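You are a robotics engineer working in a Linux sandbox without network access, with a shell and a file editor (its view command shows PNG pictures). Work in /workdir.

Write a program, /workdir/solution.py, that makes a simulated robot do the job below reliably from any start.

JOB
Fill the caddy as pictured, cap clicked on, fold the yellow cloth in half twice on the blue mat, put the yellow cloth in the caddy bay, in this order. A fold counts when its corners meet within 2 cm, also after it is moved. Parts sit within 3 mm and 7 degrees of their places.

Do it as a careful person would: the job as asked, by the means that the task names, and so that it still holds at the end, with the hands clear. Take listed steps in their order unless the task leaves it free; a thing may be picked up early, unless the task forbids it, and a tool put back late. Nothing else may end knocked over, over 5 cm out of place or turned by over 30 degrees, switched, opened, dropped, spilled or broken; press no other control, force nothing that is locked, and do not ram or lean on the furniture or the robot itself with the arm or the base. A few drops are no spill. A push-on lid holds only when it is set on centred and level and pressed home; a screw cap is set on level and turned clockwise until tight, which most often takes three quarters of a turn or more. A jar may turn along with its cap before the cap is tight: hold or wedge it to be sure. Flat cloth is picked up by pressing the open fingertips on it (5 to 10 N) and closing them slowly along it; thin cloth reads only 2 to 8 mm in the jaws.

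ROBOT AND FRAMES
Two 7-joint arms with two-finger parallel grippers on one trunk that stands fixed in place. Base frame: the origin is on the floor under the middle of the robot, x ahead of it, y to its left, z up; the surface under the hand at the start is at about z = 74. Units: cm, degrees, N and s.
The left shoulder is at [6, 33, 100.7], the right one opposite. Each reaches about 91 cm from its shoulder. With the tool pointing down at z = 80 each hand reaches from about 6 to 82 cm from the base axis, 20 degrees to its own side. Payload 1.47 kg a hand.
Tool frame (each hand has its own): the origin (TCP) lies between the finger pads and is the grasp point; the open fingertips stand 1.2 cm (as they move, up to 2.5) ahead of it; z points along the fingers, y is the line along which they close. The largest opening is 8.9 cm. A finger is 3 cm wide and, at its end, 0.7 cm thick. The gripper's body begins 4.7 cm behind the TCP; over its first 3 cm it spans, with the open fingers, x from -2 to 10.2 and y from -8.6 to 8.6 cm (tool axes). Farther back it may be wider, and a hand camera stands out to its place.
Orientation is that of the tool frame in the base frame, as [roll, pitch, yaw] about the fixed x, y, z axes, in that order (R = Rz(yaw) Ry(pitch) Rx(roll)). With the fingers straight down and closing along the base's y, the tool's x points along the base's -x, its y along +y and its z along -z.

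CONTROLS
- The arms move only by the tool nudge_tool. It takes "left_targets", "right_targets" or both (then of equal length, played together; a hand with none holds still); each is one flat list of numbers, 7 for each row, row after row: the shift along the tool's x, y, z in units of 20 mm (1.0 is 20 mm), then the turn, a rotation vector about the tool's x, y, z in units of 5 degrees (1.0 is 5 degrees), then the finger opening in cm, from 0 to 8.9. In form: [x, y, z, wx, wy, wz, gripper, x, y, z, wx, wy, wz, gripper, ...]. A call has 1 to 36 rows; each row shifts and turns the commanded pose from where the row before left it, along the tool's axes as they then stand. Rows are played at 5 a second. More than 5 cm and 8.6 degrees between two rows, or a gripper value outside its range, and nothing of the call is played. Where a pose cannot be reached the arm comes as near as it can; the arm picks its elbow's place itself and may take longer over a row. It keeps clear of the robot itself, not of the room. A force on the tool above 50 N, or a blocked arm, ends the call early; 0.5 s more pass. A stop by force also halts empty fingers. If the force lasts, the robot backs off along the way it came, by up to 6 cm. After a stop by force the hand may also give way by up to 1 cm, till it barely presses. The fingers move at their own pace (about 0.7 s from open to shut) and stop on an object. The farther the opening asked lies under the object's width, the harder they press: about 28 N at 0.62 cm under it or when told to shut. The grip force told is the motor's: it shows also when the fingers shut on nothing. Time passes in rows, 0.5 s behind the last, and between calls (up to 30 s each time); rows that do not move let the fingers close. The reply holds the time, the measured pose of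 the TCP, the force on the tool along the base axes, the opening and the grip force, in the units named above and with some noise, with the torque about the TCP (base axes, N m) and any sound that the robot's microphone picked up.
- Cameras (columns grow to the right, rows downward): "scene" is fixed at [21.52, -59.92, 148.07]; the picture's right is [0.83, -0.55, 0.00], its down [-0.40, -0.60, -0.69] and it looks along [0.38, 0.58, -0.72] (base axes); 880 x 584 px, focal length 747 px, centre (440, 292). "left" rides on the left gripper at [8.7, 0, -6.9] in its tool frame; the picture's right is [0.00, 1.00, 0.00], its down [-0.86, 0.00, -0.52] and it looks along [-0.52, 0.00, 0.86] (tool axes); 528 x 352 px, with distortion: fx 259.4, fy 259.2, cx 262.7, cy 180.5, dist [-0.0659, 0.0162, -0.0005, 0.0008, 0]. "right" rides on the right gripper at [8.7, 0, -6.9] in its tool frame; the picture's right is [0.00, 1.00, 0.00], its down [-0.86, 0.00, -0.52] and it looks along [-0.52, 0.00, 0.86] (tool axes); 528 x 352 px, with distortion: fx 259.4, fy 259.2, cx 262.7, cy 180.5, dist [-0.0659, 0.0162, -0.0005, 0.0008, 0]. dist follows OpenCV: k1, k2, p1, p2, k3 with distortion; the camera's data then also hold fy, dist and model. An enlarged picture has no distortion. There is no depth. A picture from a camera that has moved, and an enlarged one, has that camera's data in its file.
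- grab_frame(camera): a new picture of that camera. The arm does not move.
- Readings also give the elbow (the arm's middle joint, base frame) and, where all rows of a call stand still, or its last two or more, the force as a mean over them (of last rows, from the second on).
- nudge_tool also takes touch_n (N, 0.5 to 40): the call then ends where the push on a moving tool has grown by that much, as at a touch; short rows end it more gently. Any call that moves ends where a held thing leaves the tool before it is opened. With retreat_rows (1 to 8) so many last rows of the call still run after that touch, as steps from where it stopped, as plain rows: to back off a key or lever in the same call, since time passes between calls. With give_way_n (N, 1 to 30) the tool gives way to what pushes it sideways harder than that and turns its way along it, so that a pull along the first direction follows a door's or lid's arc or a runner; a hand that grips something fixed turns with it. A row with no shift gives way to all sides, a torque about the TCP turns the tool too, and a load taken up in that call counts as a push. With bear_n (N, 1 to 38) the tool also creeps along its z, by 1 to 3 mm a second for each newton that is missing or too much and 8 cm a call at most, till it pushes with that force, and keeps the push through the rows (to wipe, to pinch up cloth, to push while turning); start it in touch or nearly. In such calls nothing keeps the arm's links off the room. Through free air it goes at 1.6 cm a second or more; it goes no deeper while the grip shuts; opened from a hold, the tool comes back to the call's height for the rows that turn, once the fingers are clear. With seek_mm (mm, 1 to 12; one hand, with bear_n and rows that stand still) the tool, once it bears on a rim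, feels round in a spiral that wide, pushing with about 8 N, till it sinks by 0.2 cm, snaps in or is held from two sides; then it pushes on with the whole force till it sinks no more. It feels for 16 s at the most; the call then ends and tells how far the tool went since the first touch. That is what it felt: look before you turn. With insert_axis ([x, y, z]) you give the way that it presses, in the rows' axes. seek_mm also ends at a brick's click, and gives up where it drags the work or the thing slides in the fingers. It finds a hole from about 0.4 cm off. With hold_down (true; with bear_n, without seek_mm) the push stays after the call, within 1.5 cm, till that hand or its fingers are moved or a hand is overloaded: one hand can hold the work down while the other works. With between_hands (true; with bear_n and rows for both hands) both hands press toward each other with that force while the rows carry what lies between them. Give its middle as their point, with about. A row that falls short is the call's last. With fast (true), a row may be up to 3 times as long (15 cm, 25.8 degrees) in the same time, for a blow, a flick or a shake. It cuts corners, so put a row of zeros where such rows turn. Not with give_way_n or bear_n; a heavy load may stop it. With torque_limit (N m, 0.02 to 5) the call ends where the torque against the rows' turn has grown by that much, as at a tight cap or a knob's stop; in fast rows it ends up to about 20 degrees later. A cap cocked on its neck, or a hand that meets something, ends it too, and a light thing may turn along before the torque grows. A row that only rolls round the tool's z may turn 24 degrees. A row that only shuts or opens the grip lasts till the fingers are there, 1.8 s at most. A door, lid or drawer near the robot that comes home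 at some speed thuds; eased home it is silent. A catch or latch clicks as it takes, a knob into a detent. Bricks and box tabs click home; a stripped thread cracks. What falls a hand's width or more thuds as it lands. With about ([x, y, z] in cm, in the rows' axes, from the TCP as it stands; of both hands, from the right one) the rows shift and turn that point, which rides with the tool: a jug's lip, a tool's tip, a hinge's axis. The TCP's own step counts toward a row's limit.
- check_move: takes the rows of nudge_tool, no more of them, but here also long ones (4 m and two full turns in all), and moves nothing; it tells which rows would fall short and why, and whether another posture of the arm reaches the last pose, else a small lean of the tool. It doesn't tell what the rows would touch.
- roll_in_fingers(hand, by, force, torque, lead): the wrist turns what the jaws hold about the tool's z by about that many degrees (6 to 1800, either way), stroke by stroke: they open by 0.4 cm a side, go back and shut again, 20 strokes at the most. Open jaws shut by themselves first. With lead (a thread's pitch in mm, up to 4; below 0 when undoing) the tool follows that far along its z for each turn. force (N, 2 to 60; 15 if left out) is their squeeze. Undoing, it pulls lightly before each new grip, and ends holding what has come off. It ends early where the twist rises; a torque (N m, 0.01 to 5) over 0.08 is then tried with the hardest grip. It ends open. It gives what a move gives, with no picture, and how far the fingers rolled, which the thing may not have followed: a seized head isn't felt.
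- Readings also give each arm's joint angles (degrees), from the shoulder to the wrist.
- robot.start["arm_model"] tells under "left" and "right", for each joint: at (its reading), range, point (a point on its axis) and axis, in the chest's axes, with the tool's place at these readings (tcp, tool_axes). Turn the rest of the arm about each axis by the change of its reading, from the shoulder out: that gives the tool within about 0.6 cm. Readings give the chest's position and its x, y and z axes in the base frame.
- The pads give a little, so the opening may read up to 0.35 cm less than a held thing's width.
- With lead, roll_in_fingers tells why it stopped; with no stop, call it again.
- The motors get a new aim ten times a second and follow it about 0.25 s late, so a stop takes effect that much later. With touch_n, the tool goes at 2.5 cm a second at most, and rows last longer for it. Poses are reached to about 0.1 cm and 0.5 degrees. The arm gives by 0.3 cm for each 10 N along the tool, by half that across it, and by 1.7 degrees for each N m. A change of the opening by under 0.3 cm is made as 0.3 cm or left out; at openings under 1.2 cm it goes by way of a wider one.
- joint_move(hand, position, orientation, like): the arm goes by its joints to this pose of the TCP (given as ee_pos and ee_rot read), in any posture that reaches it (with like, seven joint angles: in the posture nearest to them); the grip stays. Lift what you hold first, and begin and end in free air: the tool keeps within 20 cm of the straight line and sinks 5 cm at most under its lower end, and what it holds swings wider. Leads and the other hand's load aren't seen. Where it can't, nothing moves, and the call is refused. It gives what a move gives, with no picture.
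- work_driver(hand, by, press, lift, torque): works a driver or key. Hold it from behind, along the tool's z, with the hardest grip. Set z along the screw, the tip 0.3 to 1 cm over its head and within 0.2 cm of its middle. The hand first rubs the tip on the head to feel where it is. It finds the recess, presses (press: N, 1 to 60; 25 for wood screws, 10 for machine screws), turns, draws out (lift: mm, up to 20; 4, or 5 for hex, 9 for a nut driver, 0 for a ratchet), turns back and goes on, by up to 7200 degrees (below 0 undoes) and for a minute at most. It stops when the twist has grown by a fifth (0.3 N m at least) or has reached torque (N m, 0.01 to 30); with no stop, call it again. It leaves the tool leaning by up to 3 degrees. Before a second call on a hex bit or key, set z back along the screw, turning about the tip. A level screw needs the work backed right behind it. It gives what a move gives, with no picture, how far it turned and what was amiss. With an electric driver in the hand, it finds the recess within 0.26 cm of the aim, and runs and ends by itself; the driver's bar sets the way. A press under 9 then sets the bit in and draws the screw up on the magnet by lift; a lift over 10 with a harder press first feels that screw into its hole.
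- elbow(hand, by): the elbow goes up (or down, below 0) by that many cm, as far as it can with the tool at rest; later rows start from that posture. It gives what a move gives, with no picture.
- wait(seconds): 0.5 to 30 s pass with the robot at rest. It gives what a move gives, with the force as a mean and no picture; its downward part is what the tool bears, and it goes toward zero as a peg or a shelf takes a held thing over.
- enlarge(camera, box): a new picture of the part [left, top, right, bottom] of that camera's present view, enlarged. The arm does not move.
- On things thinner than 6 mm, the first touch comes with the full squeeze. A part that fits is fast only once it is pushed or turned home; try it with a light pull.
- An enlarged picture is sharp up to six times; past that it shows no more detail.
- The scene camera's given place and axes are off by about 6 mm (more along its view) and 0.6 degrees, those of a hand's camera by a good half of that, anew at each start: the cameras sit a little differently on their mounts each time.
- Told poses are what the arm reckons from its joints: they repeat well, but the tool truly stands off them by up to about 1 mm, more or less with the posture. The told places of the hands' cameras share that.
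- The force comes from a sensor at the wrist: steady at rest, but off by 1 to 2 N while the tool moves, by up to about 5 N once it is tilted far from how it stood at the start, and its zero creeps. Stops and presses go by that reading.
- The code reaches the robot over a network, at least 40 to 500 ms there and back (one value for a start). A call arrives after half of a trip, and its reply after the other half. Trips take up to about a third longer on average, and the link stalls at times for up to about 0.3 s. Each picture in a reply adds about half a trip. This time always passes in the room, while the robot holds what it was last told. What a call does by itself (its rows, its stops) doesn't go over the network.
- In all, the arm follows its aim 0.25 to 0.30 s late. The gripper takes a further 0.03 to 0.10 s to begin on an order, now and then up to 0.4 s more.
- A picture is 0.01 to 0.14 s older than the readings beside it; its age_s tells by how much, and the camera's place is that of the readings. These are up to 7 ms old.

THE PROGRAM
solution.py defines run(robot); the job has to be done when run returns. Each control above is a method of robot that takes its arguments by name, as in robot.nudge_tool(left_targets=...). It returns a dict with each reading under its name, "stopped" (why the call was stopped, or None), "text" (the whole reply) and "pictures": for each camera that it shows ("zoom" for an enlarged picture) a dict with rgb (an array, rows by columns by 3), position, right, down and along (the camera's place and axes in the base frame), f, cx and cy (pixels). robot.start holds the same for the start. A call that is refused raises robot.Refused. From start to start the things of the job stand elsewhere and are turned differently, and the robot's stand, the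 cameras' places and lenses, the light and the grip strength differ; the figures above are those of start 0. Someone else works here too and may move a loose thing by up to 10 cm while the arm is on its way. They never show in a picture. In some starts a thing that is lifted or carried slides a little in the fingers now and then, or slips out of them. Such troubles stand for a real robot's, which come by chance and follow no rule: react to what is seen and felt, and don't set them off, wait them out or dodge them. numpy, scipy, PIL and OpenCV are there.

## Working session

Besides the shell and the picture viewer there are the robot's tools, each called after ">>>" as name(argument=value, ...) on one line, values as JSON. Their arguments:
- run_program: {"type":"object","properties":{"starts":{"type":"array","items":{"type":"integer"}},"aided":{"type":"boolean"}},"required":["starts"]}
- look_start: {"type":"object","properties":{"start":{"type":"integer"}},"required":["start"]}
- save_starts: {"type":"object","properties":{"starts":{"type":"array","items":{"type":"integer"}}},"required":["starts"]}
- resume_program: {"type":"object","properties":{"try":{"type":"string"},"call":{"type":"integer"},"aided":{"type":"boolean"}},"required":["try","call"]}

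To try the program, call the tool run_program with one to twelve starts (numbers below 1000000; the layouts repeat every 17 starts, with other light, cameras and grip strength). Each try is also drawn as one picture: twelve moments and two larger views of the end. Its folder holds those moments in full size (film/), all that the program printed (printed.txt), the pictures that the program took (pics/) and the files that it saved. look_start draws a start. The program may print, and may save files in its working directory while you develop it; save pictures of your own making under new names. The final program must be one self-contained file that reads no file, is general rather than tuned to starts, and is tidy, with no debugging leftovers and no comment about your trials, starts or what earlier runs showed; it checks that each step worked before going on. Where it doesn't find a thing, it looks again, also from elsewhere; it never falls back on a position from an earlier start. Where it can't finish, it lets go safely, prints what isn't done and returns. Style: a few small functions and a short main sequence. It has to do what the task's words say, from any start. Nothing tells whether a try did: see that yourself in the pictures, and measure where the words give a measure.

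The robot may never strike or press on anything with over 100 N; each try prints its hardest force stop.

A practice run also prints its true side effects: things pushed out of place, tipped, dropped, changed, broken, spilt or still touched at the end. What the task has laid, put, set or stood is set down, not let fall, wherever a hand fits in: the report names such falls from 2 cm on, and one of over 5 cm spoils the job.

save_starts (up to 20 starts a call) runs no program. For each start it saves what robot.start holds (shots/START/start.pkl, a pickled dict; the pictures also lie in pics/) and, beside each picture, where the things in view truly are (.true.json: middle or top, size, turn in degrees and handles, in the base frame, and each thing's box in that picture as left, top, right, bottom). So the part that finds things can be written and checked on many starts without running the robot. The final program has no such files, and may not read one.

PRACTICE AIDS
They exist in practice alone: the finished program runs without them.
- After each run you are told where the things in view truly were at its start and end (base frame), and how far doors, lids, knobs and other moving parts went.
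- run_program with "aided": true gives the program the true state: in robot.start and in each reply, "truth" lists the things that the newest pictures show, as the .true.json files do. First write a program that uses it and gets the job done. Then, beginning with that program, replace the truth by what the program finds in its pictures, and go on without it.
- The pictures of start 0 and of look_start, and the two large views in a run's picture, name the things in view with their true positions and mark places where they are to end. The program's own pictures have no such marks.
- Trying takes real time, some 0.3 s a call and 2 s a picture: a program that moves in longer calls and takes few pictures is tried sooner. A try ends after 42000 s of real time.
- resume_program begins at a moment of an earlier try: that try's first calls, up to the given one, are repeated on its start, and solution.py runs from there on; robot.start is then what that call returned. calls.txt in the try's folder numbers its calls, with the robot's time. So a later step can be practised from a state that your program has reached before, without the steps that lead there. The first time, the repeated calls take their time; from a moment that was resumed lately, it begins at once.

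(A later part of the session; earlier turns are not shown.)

```bash
cd /workdir; for k in 0 2 8 16 1 7; do echo "== $k"; grep LAYOUT runs/036_start$k/log.txt | cut -c1-140; sed -n '/FOLD1/,$p' runs/036_start$k/log.txt | grep -v "FOLD1\|  freed l" | sed 's/array//g; s/  */ /g' | cut -c1-230; done
```

```text
== 0
LAYOUT 0 {'zoom': 1, 'rounds': 6, 'lax': 1, 'shut': 0.1} edge 34.72499999999997 [55.12 13.38] [[55.2, 13.5, 74.1], -90.0, None]
 pinched l w0.29 f7 Fz8 r w0.32 f3 Fz8 [([92.5 , 0.2 , 0.01]), ([89.3, 0.2, -0. ])] |58.7,34.0,0.6 59.9,5.2,0.7 40.0,3.4,0.5 38.7,32.6,0.2| gap 35.9/35.9
 laid l w0.29 f7 Fz0 r w0.24 f28 Fz0 [([64.57, 22.5 , 77.44, -0. , 0.1 , -0.2 ]), ([38.12, 22.53, 77.43, -0.1 , -0.1 , -0.2 ])] |66.9,10.8,0.4 37.5,9.4,1.3 36.0,9.7,0.2 65.3,8.4,0.4| gap 30.9/30.9
 SEE [50.69 16.27] area 410 w 15.00 d 28.85 full 0.949 turn -0.7 |67.0,10.8,0.4 37.6,9.4,1.4 36.0,9.7,0.2 65.3,8.4,0.4| gap 31.0/31.0 164.0 20:18
SLIDE [35.62 16.46] [44.2 22.45] [-3.97 0. ] |67.0,10.8,0.4 37.6,9.5,1.4 36.0,9.8,0.2 65.3,8.4,0.4| gap 31.0/31.0
 SEE [48.46 16.71] area 421 w 15.15 d 30.27 full 0.917 turn 1.6 |63.7,11.9,0.4 34.4,9.4,1.5 33.1,9.5,-0.8 62.2,9.4,0.4| gap 30.7/30.7 176.6 20:19
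 !! None right hand would fall short: row 5 (row 5: the arm would meet the other arm; short by 0.9 cm and 3.0 degrees; another posture of the arm reaches the l
EDGE 16.714082717895508 40 |63.7,11.9,0.4 34.4,9.4,1.5 33.1,9.5,-0.8 62.2,9.4,0.4| gap 30.7/30.7
 under [1.1 0.8 2.5] |63.7,11.9,0.4 34.5,9.4,1.3 32.9,9.7,0.2 62.2,9.4,0.4| gap 30.9/30.9
 gripped r w0.29 f28 Fz5 |63.7,11.9,0.4 34.5,9.5,1.1 33.1,9.8,1.0 62.2,9.4,0.4| gap 30.7/30.7
 freed r w0.24 f28 Fz2 |63.7,11.9,0.4 37.1,9.4,5.3 34.5,10.1,4.6 62.2,9.4,0.4| gap 29.3/29.6
 hanging r w0.24 f28 Fz-0 [ 44.15 8.24 106.31] |40.6,7.3,0.2 44.3,5.0,26.9 37.3,7.4,30.4 38.3,8.3,1.1| gap 7.4/30.4
 turning r w0.24 f28 Fz0 [44.26 31.23 88.78 0.06 0.28 22.7 ] |40.3,9.4,1.0 40.5,28.1,9.3 37.3,31.6,13.0 37.5,11.7,0.3| gap 22.4/25.4
 free end [46.46 9.9 ] 97.1355171378313 [44.12 12.74] [44.01 20.73 83.43 0. -0.2 0. ] |40.3,9.4,1.0 42.9,20.4,1.8 37.4,19.6,6.6 37.5,11.7,0.3| gap 11.3/12.0
 placed r w0.24 f28 Fz2 [46.19 12.09 75.2 ] |40.4,9.1,0.8 43.6,16.6,0.4 39.5,10.4,1.5 37.5,11.6,0.4| gap 8.2/8.2
 SEE [45.34 17.45] area 224 w 15.93 d 15.61 full 0.902 turn 3.3 |40.3,9.1,0.8 43.6,16.6,0.4 39.4,10.6,0.5 37.5,11.6,0.4| gap 8.2/8.2 215.9 20:23
SLIDE [38.41 17.05] [46.51 24.09] [-6.29 0. ] |40.3,9.1,0.8 43.6,16.6,0.5 39.3,10.6,0.4 37.5,11.5,0.4| gap 8.2/8.2
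 SEE [39.51 17.56] area 218 w 16.21 d 14.84 full 0.908 turn 7.1 |35.0,8.8,0.9 37.9,16.4,0.5 33.4,10.4,0.5 32.6,11.1,-1.4| gap 8.1/8.1 230.7 20:24
 !! None right hand would fall short: row 5 (row 5: the arm would meet the other arm; short by 0.5 cm and 2.0 degrees; another posture of the arm reaches the l
EDGE 16.561763763427734 40 |35.0,8.8,0.9 37.9,16.4,0.5 33.4,10.4,0.5 32.6,11.1,-1.4| gap 8.1/8.1
 under [1.3 0.9 2.4] |36.1,8.6,0.7 38.8,16.3,0.5 34.4,10.3,0.4 33.3,11.0,1.0| gap 8.2/8.2
 gripped r w0.48 f18 Fz3 |35.9,8.6,0.8 38.6,16.2,0.5 34.1,10.0,1.7 33.3,11.2,1.4| gap 8.1/8.1
 freed r w0.45 f18 Fz2 |37.7,8.8,3.9 39.5,16.1,1.9 35.7,10.1,5.3 35.3,11.3,5.3| gap 7.5/7.9
 hanging r w0.45 f17 Fz-0 |40.6,9.0,24.8 40.8,16.0,22.8 40.9,10.0,28.0 40.1,11.0,28.2| gap 7.0/7.9
 over r w0.45 f17 Fz-0 [ 62.05 -11.56 92.38 -82.2 -0.09 -0.11] |59.3,-5.2,13.5 62.2,-10.9,11.6 60.5,-4.9,16.8 62.0,-6.4,17.1| gap 6.4/8.1
 laid r w0.45 f17 Fz5 [ 49.75 -13.21 77.9 -82.47 24.78 3.28] |50.6,-6.1,0.6 52.3,-12.4,0.9 46.6,-9.4,2.3 49.3,-8.1,2.9| gap 6.5/6.6
 SEE [ 53.62 -13.64] area 221 w 15.57 d 15.66 full 0.907 turn -3.0 |49.2,-5.4,0.6 52.0,-12.4,1.0 46.0,-8.4,0.6 47.4,-7.5,1.5| gap 7.5/7.5 268.9 20:29
== 2
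LAYOUT 2 {'zoom': 1, 'rounds': 6, 'lax': 1, 'inset': 6.5} edge 39.62499999999997 [60.12  7.88] [[60.2, 8.5, 74.1], -90.0, None]
 pinched l w0.28 f5 Fz7 r w0.31 f5 Fz9 [([90.7, 0. , 0. ]), ([90.4, 0.1, -0.2])] |65.7,21.7,0.4 64.9,-7.4,0.7 44.9,-7.8,0.5 45.5,21.4,0.2| gap 36.1/36.1
 laid l w0.28 f5 Fz-0 r w0.28 f4 Fz0 [([69.69, 7.9 , 77.48, 0.3 , -0. , 0. ]), ([43.07, 7.72, 77.35, 0.2 , 0.1 , -0.2 ])] |71.7,-5.2,0.5 42.3,-5.4,0.3 42.0,-4.9,0.2 71.4,-4.8,0.3| gap 29.7/29.7
 SEE [55.86 1.84] area 406 w 14.68 d 28.48 full 0.970 turn 0.8 |71.7,-5.2,0.5 42.3,-5.4,0.3 42.0,-4.9,0.2 71.4,-4.8,0.3| gap 29.7/29.7 172.3 20:19
SLIDE [40.6 1.62] [49.09 2.58] [-3.97 0. ] |71.7,-5.2,0.5 42.4,-5.4,0.3 42.1,-4.9,0.2 71.3,-4.8,0.3| gap 29.6/29.6
 SEE [52.86 1.93] area 431 w 14.87 d 30.09 full 0.962 turn 0.3 |68.0,-5.3,0.5 38.6,-5.4,0.0 38.5,-4.9,-0.7 67.6,-4.9,0.3| gap 29.5/29.5 185.4 20:20
EDGE 1.9276790618896484 45 |68.0,-5.3,0.5 38.6,-5.4,0.0 38.5,-4.9,-0.7 67.6,-4.9,0.3| gap 29.5/29.5
 under [-0.2 0. -0.3] |68.0,-5.3,0.5 38.6,-5.2,0.0 38.4,-4.7,-0.3 67.6,-4.9,0.3| gap 29.6/29.6
 gripped r w0.25 f27 Fz-0 |68.0,-5.3,0.5 38.6,-5.0,0.6 38.4,-4.6,0.4 67.6,-4.9,0.3| gap 29.6/29.6
 freed r w0.25 f28 Fz-1 |68.0,-5.3,0.5 39.4,-4.3,3.8 39.2,-3.7,3.5 67.6,-4.9,0.3| gap 28.8/29.0
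 hanging r w0.25 f28 Fz-0 [ 49.08 -6.48 106.29] |44.4,-8.3,0.7 48.7,-10.8,28.8 43.3,-8.8,29.9 43.2,-5.6,0.8| gap 7.6/29.3
 turning r w0.25 f28 Fz-0 [49.18 17.56 89.03 -0.3 -0.1 0. ] |43.1,-4.8,0.3 48.5,13.7,11.0 42.6,18.4,13.0 43.2,-1.4,0.3| gap 23.2/26.5
 free end [50.17 -4.44] 91.97781338877412 [49.12 -2. ] [49.07 5.92 83.54 -0.3 -0.1 0. ] |43.1,-4.8,0.3 47.5,3.7,3.0 42.5,5.1,7.5 43.2,-1.4,0.3| gap 9.9/12.3
 placed r w0.31 f28 Fz2 [50.09 -2.25 75.2 ] |43.0,-5.5,0.3 49.2,1.2,0.6 43.8,-3.6,0.8 43.3,-1.7,0.3| gap 9.1/9.1
 SEE [49.62 2.29] area 213 w 15.01 d 15.05 full 0.943 turn 2.6 |43.0,-5.5,0.3 49.2,1.2,0.7 43.5,-3.5,0.6 43.3,-1.7,0.3| gap 9.1/9.1 227.1 20:23
SLIDE [42.4 1.96] [50.85 3.36] [-5.72 0. ] |43.0,-5.5,0.3 49.2,1.3,0.4 43.4,-3.3,0.7 43.3,-1.6,0.3| gap 9.2/9.2
 SEE [44.19 2.56] area 211 w 15.17 d 15.30 full 0.909 turn 1.0 |37.5,-5.0,-0.7 43.8,1.4,0.7 38.0,-2.9,-0.1 38.0,-1.2,-0.5| gap 9.0/9.1 241.3 20:25
EDGE 1.5622730255126953 45 |37.5,-5.0,-0.7 43.8,1.4,0.7 38.0,-2.9,-0.1 38.0,-1.2,-0.5| gap 9.0/9.1
 under [-0.3 0.1 -0.6] |37.4,-4.8,0.8 44.1,1.4,0.7 37.5,-2.5,1.6 38.4,-1.0,1.1| gap 9.1/9.1
 gripped r w0.81 f21 Fz-0 |37.7,-4.8,1.6 44.1,1.5,0.7 38.1,-2.7,3.2 38.7,-1.0,1.6| gap 9.0/9.0
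 freed r w0.81 f22 Fz-1 |40.0,-4.8,5.9 43.9,1.7,1.0 40.2,-2.7,7.1 40.9,-1.0,5.7| gap 7.6/9.0
 hanging r w0.39 f10 Fz-0 |45.6,-4.9,28.8 45.4,2.2,22.3 45.9,-2.6,29.6 45.1,-1.0,28.1| gap 7.1/9.6
 over r w0.36 f10 Fz-0 [ 73.55 -20.87 92.27 -0.23 5.91 1.27] |67.2,-21.5,16.7 75.0,-20.6,11.1 69.3,-21.6,18.0 71.2,-20.7,16.5| gap 7.9/9.6
 laid r w0.39 f10 Fz1 [ 73.92 -33.24 77.9 0.1 0.89 24.7 ] |67.6,-34.0,2.5 74.6,-28.2,0.7 71.4,-35.4,2.5 71.5,-32.5,2.6| gap 9.1/9.3
 SEE [ 74.87 -28.27] area 173 w 16.34 d 15.22 full 0.697 turn 2.6 |67.5,-34.0,0.6 74.6,-27.7,0.7 71.0,-36.2,0.5 71.3,-32.6,2.2| gap 9.5/9.5 278.6 20:29
== 8
LAYOUT 8 {'zoom': 1, 'rounds': 6, 'lax': 1, 'direct': 1} edge 49.62499999999997 [69.88  2.88] [[70.2, 3.5, 74.1], -90.0, None]
 pinched l w0.29 f7 Fz8 r w0.23 f28 Fz8 [([94.6 , -0.02, 0.3 ]), ([93.05, -0.71, 18.79])] |74.6,28.4,0.4 76.5,-0.4,0.9 56.1,-2.2,0.2 54.6,27.1,0.1| gap 35.8/35.8
 laid l w0.29 f7 Fz1 r w0.23 f28 Fz1 [([74.61, 14.97, 77.4 , 0. , 7. , 0. ]), ([48.14, 14.97, 77.4 , 0. , 0. , 0. ])] |75.8,2.0,0.6 47.1,2.5,-1.9 46.9,4.5,-2.7 75.2,2.4,0.2| gap 29.0/29.2
 SEE [60.98 9.05] area 390 w 14.54 d 30.22 full 0.887 turn 0.6 |75.7,1.9,0.6 47.2,2.6,-2.0 48.1,4.5,-3.3 75.1,2.4,0.2| gap 28.5/28.6 166.6 20:19
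EDGE 9.04763126373291 45 |75.7,1.9,0.6 47.2,2.6,-2.0 48.1,4.5,-3.3 75.1,2.4,0.2| gap 28.5/28.6
 under [ 0.3 0. -1. ] |75.7,1.9,0.6 47.8,3.8,-0.6 49.0,5.2,-1.1 75.1,2.4,0.2| gap 28.0/28.0
 gripped r w0.85 f27 Fz-1 |75.7,2.0,0.6 47.9,4.8,-1.2 48.8,6.1,-1.3 75.1,2.4,0.2| gap 27.9/28.0
 freed r w0.85 f27 Fz-1 |75.7,2.0,0.6 48.7,5.5,2.9 50.8,6.4,2.6 75.1,2.4,0.2| gap 27.2/27.3
 hanging r w0.33 f12 Fz0 [ 58.88 0.51 106.4 ] |53.2,-1.2,3.9 53.4,1.2,29.4 56.5,3.4,29.3 51.8,3.2,4.4| gap 5.7/26.0
 turning r w0.33 f12 Fz0 [58.74 23.31 88.62 -0.07 0.15 37.9 ] |51.8,5.8,0.9 53.8,19.5,12.1 55.9,27.2,13.3 51.9,7.4,0.2| gap 21.8/25.1
 free end [58.82 6.12] 91.7439877779414 [58.88 5.22] [58.97 12.91 83.4 0.2 -0.03 8.3 ] |51.8,5.8,0.9 53.1,15.8,8.0 55.9,15.7,6.3 51.9,7.4,0.2| gap 10.7/12.3
 placed r w0.33 f13 Fz0 [58.75 8.32 75.2 ] |52.0,5.1,0.8 51.9,5.6,3.4 55.6,10.4,2.1 52.0,6.7,0.2| gap 6.4/6.5
 SEE [58.72 12.24] area 222 w 15.30 d 15.30 full 0.951 turn 0.0 |52.0,5.1,0.7 51.6,4.8,1.3 53.4,5.2,2.2 51.9,6.8,0.2| gap 2.2/3.0 206.4 20:23
SLIDE [51.62 12.24] [60.12 18.49] [-5. 0.] |51.9,5.3,0.7 51.4,5.3,1.2 53.2,5.6,2.3 51.9,7.0,0.2| gap 1.9/2.8
 SEE [54.58 12.74] area 208 w 15.20 d 14.50 full 0.942 turn 0.0 |47.6,5.6,-0.6 47.1,5.4,-0.6 48.4,5.6,1.8 48.0,7.2,-1.2| gap 2.0/3.4 221.8 20:24
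EDGE 11.739425659179688 45 |47.6,5.6,-0.6 47.1,5.4,-0.6 48.4,5.6,1.8 48.0,7.2,-1.2| gap 2.0/3.4
 under [ 0.8 -0.5 -1. ] |48.1,5.5,0.8 47.7,5.4,1.6 49.1,5.4,2.2 48.0,7.4,0.6| gap 2.3/2.8
 gripped r w0.40 f28 Fz-1 |48.1,5.5,1.1 47.8,5.3,2.1 49.2,5.0,1.9 48.0,7.5,1.0| gap 2.8/2.9
 freed r w0.40 f28 Fz-1 |49.0,6.1,4.2 48.9,5.8,5.1 49.9,5.5,4.4 49.4,8.1,4.5| gap 2.6/2.6
 hanging r w0.40 f27 Fz-1 |54.5,5.6,27.5 55.2,5.4,28.1 56.4,5.4,27.1 54.2,7.6,27.6| gap 3.1/3.2
 over r w0.40 f28 Fz-1 [ 79.13 -14.31 92.51 97.48 24.38 3.3 ] |78.8,-20.5,16.6 79.7,-20.7,17.7 81.5,-20.6,17.1 78.7,-18.5,16.6| gap 3.5/3.5
 laid r w0.40 f28 Fz2 [ 67.79 -15.88 78.16 97.82 24.58 3.27] |66.9,-21.7,2.0 67.7,-22.2,3.1 68.5,-22.5,2.2 66.8,-19.6,2.2| gap 3.4/3.4
 SEE [ 73.07 -14.42] area 225 w 15.30 d 15.39 full 0.957 turn 6.1 |66.6,-22.2,1.0 66.9,-22.5,1.7 68.5,-22.5,2.1 66.2,-20.5,0.6| gap 3.0/3.4 256.0 20:28
== 16
LAYOUT 16 {'zoom': 1, 'rounds': 6, 'lax': 1, 'inset': 6.5} edge 39.674999999999976 [60.38 18.38] [[60.2, 18.5, 74.1], -90.0, None]
 pinched l w0.23 f24 Fz9 r w0.23 f24 Fz9 [([94.8 , 0.12, -0.19]), ([95.6 , -0.3 , 3.09])] |65.2,39.3,0.6 66.3,10.3,0.7 46.1,8.3,0.2 45.0,37.9,0.2| gap 36.4/36.4
 laid l w0.23 f24 Fz0 r w0.23 f24 Fz1 [([69.68, 25.78, 77.43, -0.1 , -0.1 , -0.2 ]), ([43.47, 25.97, 77.54, 0.31, 6.7 , 0.14])] |71.1,12.5,0.6 41.9,12.8,0.3 41.2,13.3,0.2 70.6,12.9,0.3| gap 29.9/29.9
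 SEE [55.62 19.95] area 413 w 14.74 d 28.78 full 0.973 turn -0.4 |71.1,12.6,0.5 41.9,12.8,0.3 41.1,13.3,0.2 70.5,12.9,0.3| gap 30.0/30.0 161.9 20:18
SLIDE [40.52 20.04] [49.02 20.86] [-3.85 0. ] |71.1,12.6,0.5 41.9,12.9,0.3 41.1,13.3,0.2 70.5,12.9,0.3| gap 30.0/30.0
 SEE [52.59 20.11] area 430 w 15.11 d 30.08 full 0.946 turn 0.5 |67.6,12.9,0.5 38.2,12.9,-0.1 37.8,13.3,-0.9 67.1,13.3,0.3| gap 29.8/29.8 174.3 20:19
 !! None right hand would fall short: row 6, 7, 8 (row 6: the arm would meet the other arm; short by 3.0 cm and 0.0 degrees; another posture of the arm reaches
EDGE 20.110301971435547 40 |67.6,12.9,0.5 38.2,12.9,-0.1 37.8,13.3,-0.9 67.1,13.3,0.3| gap 29.8/29.8
 under [ 0.1 0.6 -0.2] |67.6,12.9,0.5 38.4,13.0,0.2 37.7,13.4,0.1 67.1,13.3,0.3| gap 29.9/29.9
 gripped r w0.28 f24 Fz-0 |67.6,12.9,0.5 38.4,13.1,0.8 37.9,13.5,1.1 67.1,13.3,0.3| gap 29.7/29.7
 freed r w0.28 f23 Fz-0 |67.6,12.9,0.5 39.5,13.6,4.2 39.0,13.9,4.5 67.1,13.3,0.3| gap 28.6/28.9
 hanging r w0.28 f24 Fz-0 [ 49.41 11.65 106.34] |44.0,9.2,1.1 49.0,7.2,29.0 43.4,14.0,30.9 43.2,12.9,1.3| gap 8.8/30.2
 turning r w0.28 f24 Fz-0 [49.51 34.18 88.47 -0.16 0.22 40.2 ] |43.1,13.5,0.6 42.1,34.7,12.4 42.6,35.5,13.4 43.2,14.8,0.2| gap 22.0/25.5
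 free end [50.32 13.9 ] 93.06871986801913 [49.38 16.19] [49.4 23.72 83.57 -0. 0. 11.1 ] |43.2,13.5,0.6 47.3,21.4,3.3 42.7,22.9,7.6 43.2,14.8,0.2| gap 9.4/11.7
 placed r w0.28 f24 Fz2 [50.2 16.1 75.2] |43.2,13.4,0.6 49.4,19.2,0.4 43.5,14.7,1.2 43.2,14.8,0.2| gap 8.5/8.5
 SEE [49.88 21.44] area 215 w 15.31 d 14.98 full 0.936 turn 1.2 |43.2,13.5,0.6 49.4,19.2,0.4 43.6,14.8,0.6 43.2,14.8,0.2| gap 8.4/8.4 214.4 20:23
SLIDE [42.62 21.29] [51.09 22.62] [-5.92 0. ] |43.1,13.5,0.6 49.4,19.3,0.4 43.5,15.0,0.6 43.1,14.8,0.2| gap 8.6/8.6
 SEE [44. 21.62] area 209 w 15.37 d 15.11 full 0.901 turn 0.7 |37.5,13.8,-1.0 43.5,19.4,0.4 37.9,15.3,-0.7 37.7,15.1,-1.4| gap 8.2/8.3 227.8 20:24
 !! None right hand would fall short: row 5, 6, 7, 8 (row 5: the arm would meet the other arm; short by 0.4 cm and 1.0 degrees; another posture of the arm reac
EDGE 20.622390747070312 40 |37.5,13.8,-1.0 43.5,19.4,0.4 37.9,15.3,-0.7 37.7,15.1,-1.4| gap 8.2/8.3
 under [-0.3 0.8 0.2] |38.0,13.8,1.0 44.3,19.4,0.4 38.0,15.1,1.4 38.1,15.2,0.9| gap 8.4/8.5
 gripped r w0.48 f24 Fz2 |38.1,14.0,1.3 43.9,19.5,1.0 38.2,15.1,2.9 38.2,15.4,1.1| gap 8.0/8.0
 freed r w0.48 f24 Fz-0 |40.8,13.7,5.9 44.5,19.6,1.6 40.4,14.9,6.9 39.9,15.5,4.9| gap 7.0/8.2
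 hanging r w0.48 f23 Fz-1 |45.5,13.9,27.6 45.8,20.5,22.6 45.7,15.0,28.7 44.9,15.3,27.5| gap 6.6/8.3
 over r w0.48 f24 Fz-0 [ 72.65 -8.59 92.41 -90.91 12.4 -0.1 ] |71.4,-2.2,16.6 73.8,-8.2,11.5 71.5,-2.8,17.9 72.9,-3.4,17.0| gap 6.5/8.7
 laid r w0.48 f24 Fz3 [ 60.77 -8.43 78.16 -90.9 25.2 -0.4 ] |60.2,-2.1,3.0 63.6,-7.8,0.7 58.4,-3.5,2.7 63.7,-7.3,4.1| gap 6.7/7.0
 SEE [64.47 -9.6 ] area 220 w 14.99 d 16.36 full 0.899 turn -8.0 |59.6,-1.2,0.6 63.9,-7.9,0.8 57.6,-2.0,1.9 60.3,-3.2,3.5| gap 8.6/8.7 263.5 20:29
== 1
LAYOUT 1 {'zoom': 1, 'rounds': 6, 'lax': 1, 'over': 3.8} edge 29.674999999999972 [49.88  8.12] [[50.2, 8.5, 74.1], -90.0, None]
 pinched l w0.32 f4 Fz10 r w0.32 f6 Fz8 [([89.8, 0. , 0.2]), ([90.3, 0.3, -0.1])] |55.0,33.5,0.5 54.3,4.6,1.0 34.0,4.1,0.2 34.8,33.7,0.1| gap 36.1/36.1
 laid l w0.29 f3 Fz0 r w0.29 f6 Fz1 [([59.41, 20.02, 77.35, 0.2 , -0.1 , -0. ]), ([32.92, 20.15, 77.44, -0.2 , -0.1 , -0.1 ])] |60.7,6.6,0.5 31.5,7.0,0.3 31.1,7.3,0.2 60.7,7.0,0.2| gap 29.6/29.6
 SEE [45.38 14.19] area 410 w 14.70 d 28.72 full 0.971 turn -0.5 |60.7,6.6,0.5 31.5,7.1,0.3 31.2,7.4,0.2 60.7,7.0,0.2| gap 29.5/29.5 151.4 20:17
SLIDE [30.24 14.33] [38.79 20.21] [-4.42 0. ] |60.7,6.6,0.5 31.5,7.2,0.3 31.2,7.4,0.2 60.7,7.0,0.2| gap 29.5/29.5
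 SEE [42.35 14.51] area 409 w 14.75 d 29.31 full 0.946 turn 1.8 |57.0,7.6,0.5 27.8,6.9,-0.4 27.8,7.2,-1.1 57.0,7.9,0.2| gap 29.2/29.2 163.1 20:18
 !! None right hand would fall short: row 8 (row 8: the arm would meet the robot's body; short by 2.0 cm and 0.0 degrees; another posture of the arm reaches th
 !! None right hand would fall short: row 7 (row 7: the arm would meet the robot's body; short by 1.1 cm and 0.0 degrees; another posture of the arm reaches th
EDGE 14.510955810546875 35 |57.0,7.6,0.5 27.8,6.9,-0.4 27.8,7.2,-1.1 57.0,7.9,0.2| gap 29.2/29.2
 under [-0.4 0. -0.3] |57.0,7.6,0.5 28.2,7.9,-0.3 27.8,7.7,-0.9 57.0,7.9,0.2| gap 29.2/29.2
 gripped r w0.20 f28 Fz-0 |57.0,7.6,0.5 28.2,8.0,-0.2 27.9,7.8,-1.0 57.0,7.9,0.2| gap 29.1/29.1
 freed r w0.20 f28 Fz-0 |57.0,7.6,0.5 28.7,10.0,1.8 27.9,7.2,-1.2 57.0,7.9,0.2| gap 29.1/29.2
 hanging r w0.20 f28 Fz0 [ 38.88 5.84 105.63] |35.5,10.1,0.2 31.8,5.2,27.7 46.8,5.1,12.4 41.4,8.9,0.2| gap 15.0/29.4
 turning r w0.20 f28 Fz0 [38.95 29.33 88.85 -0.28 0.25 9.7 ] |34.9,11.8,0.2 35.5,32.6,8.5 46.6,24.1,0.2 41.4,9.9,0.2| gap 23.5/24.9
 free end [42.38 3.4 ] 100.4464204459257 [38.88 10.31] [38.87 18.31 83.53 0.1 -0.3 0.4 ] |34.9,11.8,0.2 32.8,19.3,4.4 46.7,24.0,0.2 41.4,9.9,0.2| gap 17.0/17.0
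 placed r w0.20 f28 Fz2 [38.88 13.31 75.2 ] |35.0,11.8,0.2 32.2,15.3,0.2 45.4,24.2,0.2 41.4,9.9,0.2| gap 16.2/16.2
 SEE [39.9 12.21] area 190 w 21.44 d 12.61 full 0.704 turn 8.5 |35.0,8.6,0.2 32.9,12.6,0.2 45.3,21.1,0.2 41.4,6.7,0.2| gap 16.2/16.2 198.6 20:22
== 7
LAYOUT 7 {'zoom': 1, 'rounds': 6, 'lax': 1, 'over': 3.8, 'inset': 6.5} edge 34.87499999999997 [55.12 13.62] [[55.2, 13.5, 74.1], -90.0, None
 pinched l w0.29 f7 Fz8 r w0.32 f7 Fz8 [([92.5, 0.1, 0. ]), ([90.5, -0.1, 0.3])] |57.9,26.0,0.5 59.6,-3.2,0.9 38.9,-4.4,0.4 39.3,25.1,0.2| gap 35.8/35.8
 laid l w0.24 f6 Fz1 r w0.29 f6 Fz0 [([64.64, 11.78, 77.43, -0. , -0.1 , 0.1 ]), ([38.06, 11.89, 77.42, 0.3 , -0.1 , 0.1 ])] |67.3,0.5,0.2 38.0,-1.1,0.4 35.8,-0.9,0.2 65.3,-1.4,0.3| gap 31.5/31.5
 SEE [50.78 6.15] area 416 w 14.52 d 29.29 full 0.978 turn -0.4 |67.2,0.5,0.2 38.0,-1.1,0.4 35.8,-0.9,0.2 65.2,-1.4,0.3| gap 31.4/31.4 160.3 20:17
SLIDE [35.93 6.26] [44.43 6.96] [-4.86 0. ] |67.2,0.5,0.2 38.0,-1.1,0.4 35.9,-0.8,0.2 65.2,-1.4,0.3| gap 31.3/31.3
 SEE [48.07 6.34] area 406 w 14.59 d 29.20 full 0.953 turn 0.0 |62.6,0.8,0.2 33.3,-1.0,-0.2 33.3,-0.9,-2.9 60.6,-1.2,0.3| gap 29.4/29.5 172.6 20:18
EDGE 6.3406782150268555 45 |62.6,0.8,0.2 33.3,-1.0,-0.2 33.3,-0.9,-2.9 60.6,-1.2,0.3| gap 29.4/29.5
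 under [ 0.1 0. -0.1] |62.6,0.8,0.2 33.4,-0.7,0.1 33.3,-0.7,-2.8 60.6,-1.2,0.3| gap 29.3/29.5
 gripped r w0.20 f28 Fz-0 |62.6,0.8,0.2 33.4,-0.4,0.1 33.3,-0.7,-2.8 60.6,-1.2,0.3| gap 29.3/29.5
 freed r w0.20 f27 Fz-0 |62.6,0.8,0.2 34.1,0.9,3.1 33.3,-0.7,-2.9 60.6,-1.2,0.3| gap 29.3/29.5
 hanging r w0.16 f28 Fz-0 [ 44.17 -2.32 105.59] |39.7,-1.9,0.2 37.1,-1.9,28.6 52.3,1.4,13.2 46.2,1.2,0.2| gap 15.6/30.0
 turning r w0.16 f28 Fz0 [44.11 21.56 88.91 0. 0. 0. ] |38.2,2.0,0.2 40.5,24.6,9.4 50.4,22.3,0.2 46.0,4.6,0.2| gap 23.7/24.5
 free end [45.48 -0.08] 99.56964410167232 [44.12 2.12] [44.15 10.09 83.64 0. 0. 0. ] |38.1,2.1,0.5 37.3,11.3,6.7 50.6,22.2,0.9 46.0,4.6,0.2| gap 23.7/23.7
 placed r w0.16 f28 Fz2 [44.99 2.88 75.2 ] |38.5,1.1,0.2 38.5,2.2,0.2 49.2,15.6,4.5 46.2,4.1,0.2| gap 18.0/18.5
 SEE [45.26 4.49] area 216 w 21.59 d 15.87 full 0.630 turn -24.4 |38.9,-1.7,0.2 38.7,0.1,0.4 49.6,13.7,4.0 46.7,0.9,0.2| gap 18.8/19.1 210.3 20:22
```

```bash
cd /workdir; for k in 0 7 1 2 16 3 4 5 9 11 14; do echo "== $k"; grep -B1 -A5 "FOLD1" runs/036_start$k/log.txt | grep -v "  freed l" | sed 's/array//g; s/  */ /g; s/Pinch//g; s/spot=//g; s/\(\.[0-9][0-9]\)[0-9]*/\1/g' | cut -c1-215 | grep -v "^SLIDE\|^EDGE"; done; tail -12 runs/036_start9/log.txt | cut -c1-200
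```

```text
== 0
 SEE [50.95 18.56] area 750 w 29.55 d 26.33 full 0.96 turn 1.3 |60.8,33.6,0.6 60.9,5.2,1.5 37.9,3.8,0.4 37.4,32.5,0.2| gap 37.6/37.6 129.6 20:15
FOLD1 {'left': (([52.88, 31.35]), yaw=92.49, lean=([0., 0.])), 'right': (([53.28, 5.41]), yaw=89.16, lean=([0., 0.]))}
 pinched l w0.29 f7 Fz8 r w0.32 f3 Fz8 [([92.5 , 0.2 , 0.01]), ([89.3, 0.2, -0. ])] |58.7,34.0,0.6 59.9,5.2,0.7 40.0,3.4,0.5 38.7,32.6,0.2| gap 35.9/35.9
 laid l w0.29 f7 Fz0 r w0.24 f28 Fz0 [([64.57, 22.5 , 77.44, -0. , 0.1 , -0.2 ]), ([38.12, 22.53, 77.43, -0.1 , -0.1 , -0.2 ])] |66.9,10.8,0.4 37.5,9.4,1.3 36.0,9.7,0.2 65.3,8.4,0.4| gap 30.9/30.9
 SEE [50.69 16.27] area 410 w 15.00 d 28.85 full 0.94 turn -0.7 |67.0,10.8,0.4 37.6,9.4,1.4 36.0,9.7,0.2 65.3,8.4,0.4| gap 31.0/31.0 164.0 20:18
== 7
 SEE [50.49 10.67] area 763 w 29.82 d 26.45 full 0.96 turn 0.4 |60.6,25.6,0.5 60.8,-3.5,0.8 37.2,-4.6,0.4 37.0,24.5,0.2| gap 38.2/38.2 128.5 20:14
FOLD1 {'left': (([52.44, 23.55]), yaw=92.50, lean=([0., 0.])), 'right': (([52.58, -2.64]), yaw=90.48, lean=([0., 0.]))}
 pinched l w0.29 f7 Fz8 r w0.32 f7 Fz8 [([92.5, 0.1, 0. ]), ([90.5, -0.1, 0.3])] |57.9,26.0,0.5 59.6,-3.2,0.9 38.9,-4.4,0.4 39.3,25.1,0.2| gap 35.8/35.8
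 laid l w0.24 f6 Fz1 r w0.29 f6 Fz0 [([64.64, 11.78, 77.43, -0. , -0.1 , 0.1 ]), ([38.06, 11.89, 77.42, 0.3 , -0.1 , 0.1 ])] |67.3,0.5,0.2 38.0,-1.1,0.4 35.8,-0.9,0.2 65.3,-1.4,0.3| gap 31.5/31.5
 SEE [50.78 6.15] area 416 w 14.52 d 29.29 full 0.97 turn -0.4 |67.2,0.5,0.2 38.0,-1.1,0.4 35.8,-0.9,0.2 65.2,-1.4,0.3| gap 31.4/31.4 160.3 20:17
== 1
 SEE [45.58 18.95] area 763 w 29.68 d 26.40 full 0.97 turn -1.1 |56.2,33.5,0.4 55.7,4.4,1.0 32.1,4.0,0.2 32.6,33.4,0.1| gap 38.1/38.1 121.2 20:14
FOLD1 {'left': (([47.82, 31.77]), yaw=89.59, lean=([0., 0.])), 'right': (([47.49, 5.96]), yaw=90.0, lean=([0., 0.]))}
 pinched l w0.32 f4 Fz10 r w0.32 f6 Fz8 [([89.8, 0. , 0.2]), ([90.3, 0.3, -0.1])] |55.0,33.5,0.5 54.3,4.6,1.0 34.0,4.1,0.2 34.8,33.7,0.1| gap 36.1/36.1
 laid l w0.29 f3 Fz0 r w0.29 f6 Fz1 [([59.41, 20.02, 77.35, 0.2 , -0.1 , -0. ]), ([32.92, 20.15, 77.44, -0.2 , -0.1 , -0.1 ])] |60.7,6.6,0.5 31.5,7.0,0.3 31.1,7.3,0.2 60.7,7.0,0.2| gap 29.6/29.6
 SEE [45.38 14.19] area 410 w 14.70 d 28.72 full 0.97 turn -0.5 |60.7,6.6,0.5 31.5,7.1,0.3 31.2,7.4,0.2 60.7,7.0,0.2| gap 29.5/29.5 151.4 20:17
== 2
 SEE [56.17 6.7 ] area 759 w 29.30 d 26.50 full 0.97 turn 0.0 |66.9,21.6,0.4 66.4,-7.5,0.7 42.9,-7.9,0.6 43.3,21.2,0.2| gap 38.0/38.0 136.9 20:15
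FOLD1 {'left': (([58.49, 19.51]), yaw=90.78, lean=([0., 0.])), 'right': (([57.97, -6.21]), yaw=90.41, lean=([0., 0.]))}
 pinched l w0.28 f5 Fz7 r w0.31 f5 Fz9 [([90.7, 0. , 0. ]), ([90.4, 0.1, -0.2])] |65.7,21.7,0.4 64.9,-7.4,0.7 44.9,-7.8,0.5 45.5,21.4,0.2| gap 36.1/36.1
 laid l w0.28 f5 Fz-0 r w0.28 f4 Fz0 [([69.69, 7.9 , 77.48, 0.3 , -0. , 0. ]), ([43.07, 7.72, 77.35, 0.2 , 0.1 , -0.2 ])] |71.7,-5.2,0.5 42.3,-5.4,0.3 42.0,-4.9,0.2 71.4,-4.8,0.3| gap 29.7/29.7
 SEE [55.86 1.84] area 406 w 14.68 d 28.48 full 0.97 turn 0.8 |71.7,-5.2,0.5 42.3,-5.4,0.3 42.0,-4.9,0.2 71.4,-4.8,0.3| gap 29.7/29.7 172.3 20:19
== 16
 SEE [56.62 23.86] area 761 w 30.04 d 26.32 full 0.96 turn 3.5 |66.1,39.4,0.6 67.7,10.4,0.6 44.2,7.9,0.2 42.7,37.4,0.2| gap 38.4/38.4 132.5 20:15
FOLD1 {'left': (([58.03, 36.97]), yaw=95.09, lean=([0., 0.])), 'right': (([59.17, 11.19]), yaw=95.42, lean=([-0.28, 2.99]))}
 pinched l w0.23 f24 Fz9 r w0.23 f24 Fz9 [([94.8 , 0.12, -0.19]), ([95.6 , -0.3 , 3.09])] |65.2,39.3,0.6 66.3,10.3,0.7 46.1,8.3,0.2 45.0,37.9,0.2| gap 36.4/36.4
 laid l w0.23 f24 Fz0 r w0.23 f24 Fz1 [([69.68, 25.78, 77.43, -0.1 , -0.1 , -0.2 ]), ([43.47, 25.97, 77.54, 0.31, 6.7 , 0.14])] |71.1,12.5,0.6 41.9,12.8,0.3 41.2,13.3,0.2 70.6,12.9,0.3| gap 29.9/29.9
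 SEE [55.62 19.95] area 413 w 14.74 d 28.78 full 0.97 turn -0.4 |71.1,12.6,0.5 41.9,12.8,0.3 41.1,13.3,0.2 70.5,12.9,0.3| gap 30.0/30.0 161.9 20:18
== 3
 SEE [45.7 10.84] area 765 w 29.52 d 26.60 full 0.97 turn 0.0 |56.2,25.6,0.5 56.1,-3.5,0.8 32.2,-4.1,0.2 32.4,25.1,0.2| gap 38.2/38.2 133.9 20:15
FOLD1 {'left': (([47.69, 23.64]), yaw=90.85, lean=([0., 0.])), 'right': (([47.31, -2.21]), yaw=90.0, lean=([0., 0.]))}
 pinched l w0.29 f6 Fz10 r w0.29 f8 Fz8 [([91.1 , 0.09, 0.3 ]), ([90.2, 0.1, 0.3])] |54.9,25.6,0.5 54.6,-3.4,0.9 34.2,-4.2,0.2 34.5,25.4,0.2| gap 36.3/36.3
 laid l w0.29 f6 Fz0 r w0.29 f7 Fz0 [([49.7 , 11.96, 77.39, 0.1 , -0.1 , -0. ]), ([23.24, 11.83, 77.38, 0.2 , -0.2 , -0. ])] |51.2,-1.3,0.6 22.0,-1.0,-1.0 22.2,-0.3,-2.1 50.8,-1.0,0.2| gap 29.2/29.2
 SEE [37.48 6.18] area 387 w 14.80 d 27.41 full 0.95 turn -0.4 |51.2,-1.3,0.6 22.3,-0.9,-1.5 23.4,-0.3,-2.9 50.8,-1.0,0.2| gap 28.9/29.0 168.0 20:18
 !! None right hand would fall short: row 8 (row 8: the arm would meet the robot's body; short by 3.6 cm and 0.0 degrees; another posture of the arm reaches th
== 4
 SEE [55.22 6.5 ] area 767 w 29.70 d 26.50 full 0.97 turn 0.0 |65.7,21.5,0.4 65.8,-7.5,0.9 42.0,-8.2,0.4 42.1,21.0,0.2| gap 38.0/38.0 136.8 20:15
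FOLD1 {'left': (([57.3 , 19.46]), yaw=91.10, lean=([0., 0.])), 'right': (([57.09, -6.34]), yaw=90.96, lean=([0., 0.]))}
 pinched l w0.29 f6 Fz8 r w0.29 f5 Fz7 [([91.2 , 0.21, -0.3 ]), ([90.9, -0. , -0. ])] |64.5,21.5,0.4 64.3,-7.5,0.9 43.8,-8.2,0.4 44.4,21.2,0.2| gap 36.2/36.2
 laid l w0.29 f7 Fz1 r w0.29 f6 Fz1 [([69.97, 7.71, 77.52, 0.3 , 1.2 , -0.19]), ([43.18, 7.84, 77.42, 0.2 , -0.2 , 0.2 ])] |71.8,-5.5,0.3 42.5,-5.1,0.2 42.2,-4.7,0.2 71.6,-4.9,0.2| gap 29.6/29.6
 SEE [55.82 1.84] area 399 w 14.68 d 28.01 full 0.96 turn -0.6 |71.8,-5.5,0.3 42.5,-5.1,0.2 42.2,-4.7,0.2 71.6,-4.9,0.2| gap 29.6/29.6 173.1 20:19
== 5
 SEE [55.84 15.98] area 714 w 29.52 d 24.97 full 0.96 turn -0.2 |43.5,31.1,0.2 43.6,2.1,0.3 65.2,1.2,0.5 64.9,30.3,0.4| gap 36.9/36.9 156.6 20:18
FOLD1 {'left': (([58.65, 28.96]), yaw=89.16, lean=([0., 0.])), 'right': (([58.83, 3.15]), yaw=87.23, lean=([0., 0.]))}
 pinched l w0.28 f11 Fz8 r w0.28 f5 Fz7 [([89.3, 0.1, 0.2]), ([87.5, 0.1, -0.1])] |45.7,31.5,0.2 44.9,2.0,0.4 63.5,1.1,0.5 63.8,30.2,0.4| gap 35.2/35.2
 laid l w0.28 f12 Fz1 r w0.28 f5 Fz0 [([63.8 , 16.87, 77.47, 0. , 0. , 0. ]), ([37.4 , 16.96, 77.49, 0.1 , 0. , -0.1 ])] |66.4,4.2,0.3 37.7,3.4,-2.0 36.2,5.9,-3.1 64.4,3.6,0.4| gap 30.2/30.4
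 SEE [51.36 10.94] area 384 w 14.88 d 29.48 full 0.87 turn 1.0 |66.4,4.2,0.3 38.2,3.5,-2.3 37.7,5.8,-4.0 64.4,3.6,0.4| gap 28.7/29.1 187.9 20:22
== 9
== 11
 SEE [65.34 6.15] area 759 w 29.76 d 26.27 full 0.97 turn 2.2 |75.1,21.3,0.7 76.2,-7.6,0.8 52.6,-9.2,0.3 51.8,20.0,0.2| gap 37.9/37.9 145.3 20:15
FOLD1 {'left': (([67.01, 19.11]), yaw=92.92, lean=([0., 0.])), 'right': (([67.75, -6.67]), yaw=92.50, lean=([0., 0.]))}
 pinched l w0.24 f10 Fz6 r w0.29 f6 Fz8 [([92.8 , 0.09, 0.1 ]), ([92.5, 0.1, 0. ])] |72.8,21.6,0.7 75.2,-7.3,0.9 54.7,-9.3,0.3 53.0,19.9,0.2| gap 35.8/35.8
 laid l w0.29 f10 Fz1 r w0.29 f5 Fz-0 [([74.63, 7.79, 77.4 , 0.1 , 12.1 , 0.02]), ([48.24, 7.81, 77.28, -0.1 , 0. , 0.1 ])] |77.1,-3.8,0.3 47.8,-5.2,-0.4 47.3,-4.6,-2.4 75.5,-6.1,0.7| gap 29.8/29.9
 SEE [62.66 1.65] area 397 w 15.21 d 28.79 full 0.90 turn -0.4 |77.1,-3.8,0.3 47.9,-5.1,-0.4 48.1,-4.7,-2.8 75.5,-6.1,0.7| gap 29.2/29.2 182.3 20:19
== 14
 SEE [66.39 9.94] area 759 w 29.41 d 26.58 full 0.97 turn 3.0 |76.2,25.2,0.5 77.2,-3.8,0.5 54.0,-5.4,0.2 52.4,23.9,0.3| gap 37.8/37.8 203.0 20:22
FOLD1 {'left': (([67.77, 22.97]), yaw=93.22, lean=([0., 0.])), 'right': (([69.25, -2.85]), yaw=93.58, lean=([-0.75, 11.98]))}
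 pinched l w0.23 f13 Fz8 r w0.29 f5 Fz7 [([93. , 0.3 , 0.02]), ([93.7 , -0.8 , 12.37])] |75.0,25.1,0.5 75.3,-3.7,0.5 55.5,-5.1,0.2 54.6,24.2,0.2| gap 35.9/35.9
 laid l w0.23 f12 Fz0 r w0.29 f5 Fz-0 [([73.49, 11.73, 77.53, 0.41, 6.2 , 0.14]), ([47.91, 11.78, 77.38, -0.2 , 0.1 , 0.1 ])] |74.6,-1.1,0.5 46.1,0.8,-2.4 47.1,-1.7,-1.8 76.0,-1.1,0.2| gap 30.0/30.1
 SEE [62.72 5.73] area 376 w 15.19 d 26.40 full 0.93 turn 0.0 |74.6,-1.1,0.5 47.4,0.8,-3.4 48.2,-1.6,-2.6 76.0,-1.1,0.2| gap 28.7/28.9 236.4 20:25
  taut 19.66 |34.5,33.4,27.0 35.0,14.3,31.6 37.9,15.7,2.4 37.9,33.7,4.1| gap 19.6/33.8
  SEE [46.41 21.97] area 588 w 23.28 d 28.98 full 0.872 turn -2.2 |56.0,33.1,0.4 61.0,14.7,0.2 40.8,15.4,0.2 32.4,34.0,0.2| gap 34.5/34.5 196.6 20:21
SPREAD 180 (Pinch(spot=array([35.06, 32.82]), yaw=88.15926904095426, lean=array([0., 0.])), Pinch(spot=array([37.64, 12.66]), yaw=114.65610063047794, lean=array([0., 0.]))) (90, 90) 20.326305276771524
  pinched l w0.27 f28 Fz9 r w0.42 f28 Fz10 [array([88.1 , -0.2 ,  0.11]), array([114.5 ,   0.18,   0.08])] |54.1,33.3,0.4 59.7,14.9,0.2 39.5,14.9,0.2 34.0,33.9,0.2| gap 32.0/32.0
  freed l w0.23 f28 Fz0 r w0.42 f28 Fz-0
  taut 20.070000000000004 |37.1,28.9,4.4 35.6,11.0,7.4 35.9,11.7,26.1 34.6,33.0,26.9| gap 22.0/29.4
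  SEE [49.58 19.46] area 495 w 23.87 d 22.90 full 0.905 turn 10.6 |36.0,28.7,0.2 39.9,10.1,2.1 57.0,11.8,0.8 54.8,32.6,0.4| gap 27.0/27.0 228.5 20:24
SPREAD 180 (Pinch(spot=array([38.93, 27.99]), yaw=102.40902947221669, lean=array([0., 0.])), Pinch(spot=array([42.87,  7.35]), yaw=101.18054965400457, lean=array([0., 0.]))) (90, 90) 21.01386170835076
  pinched l w0.27 f8 Fz7 r w0.46 f28 Fz6 [array([102.5 ,   0.02,  -0.1 ]), array([101.3 ,   0.39,   0.08])] |37.7,28.9,0.2 41.1,9.2,0.2 55.8,11.7,0.8 53.2,32.5,0.4| gap 26.3/26.3
  freed l w0.27 f8 Fz0 r w0.46 f28 Fz-0
  taut 20.479999999999993 |34.7,33.8,27.1 33.6,13.5,28.2 40.0,15.5,4.5 36.9,33.8,3.8| gap 20.6/31.9
END the cloth is not folded
```

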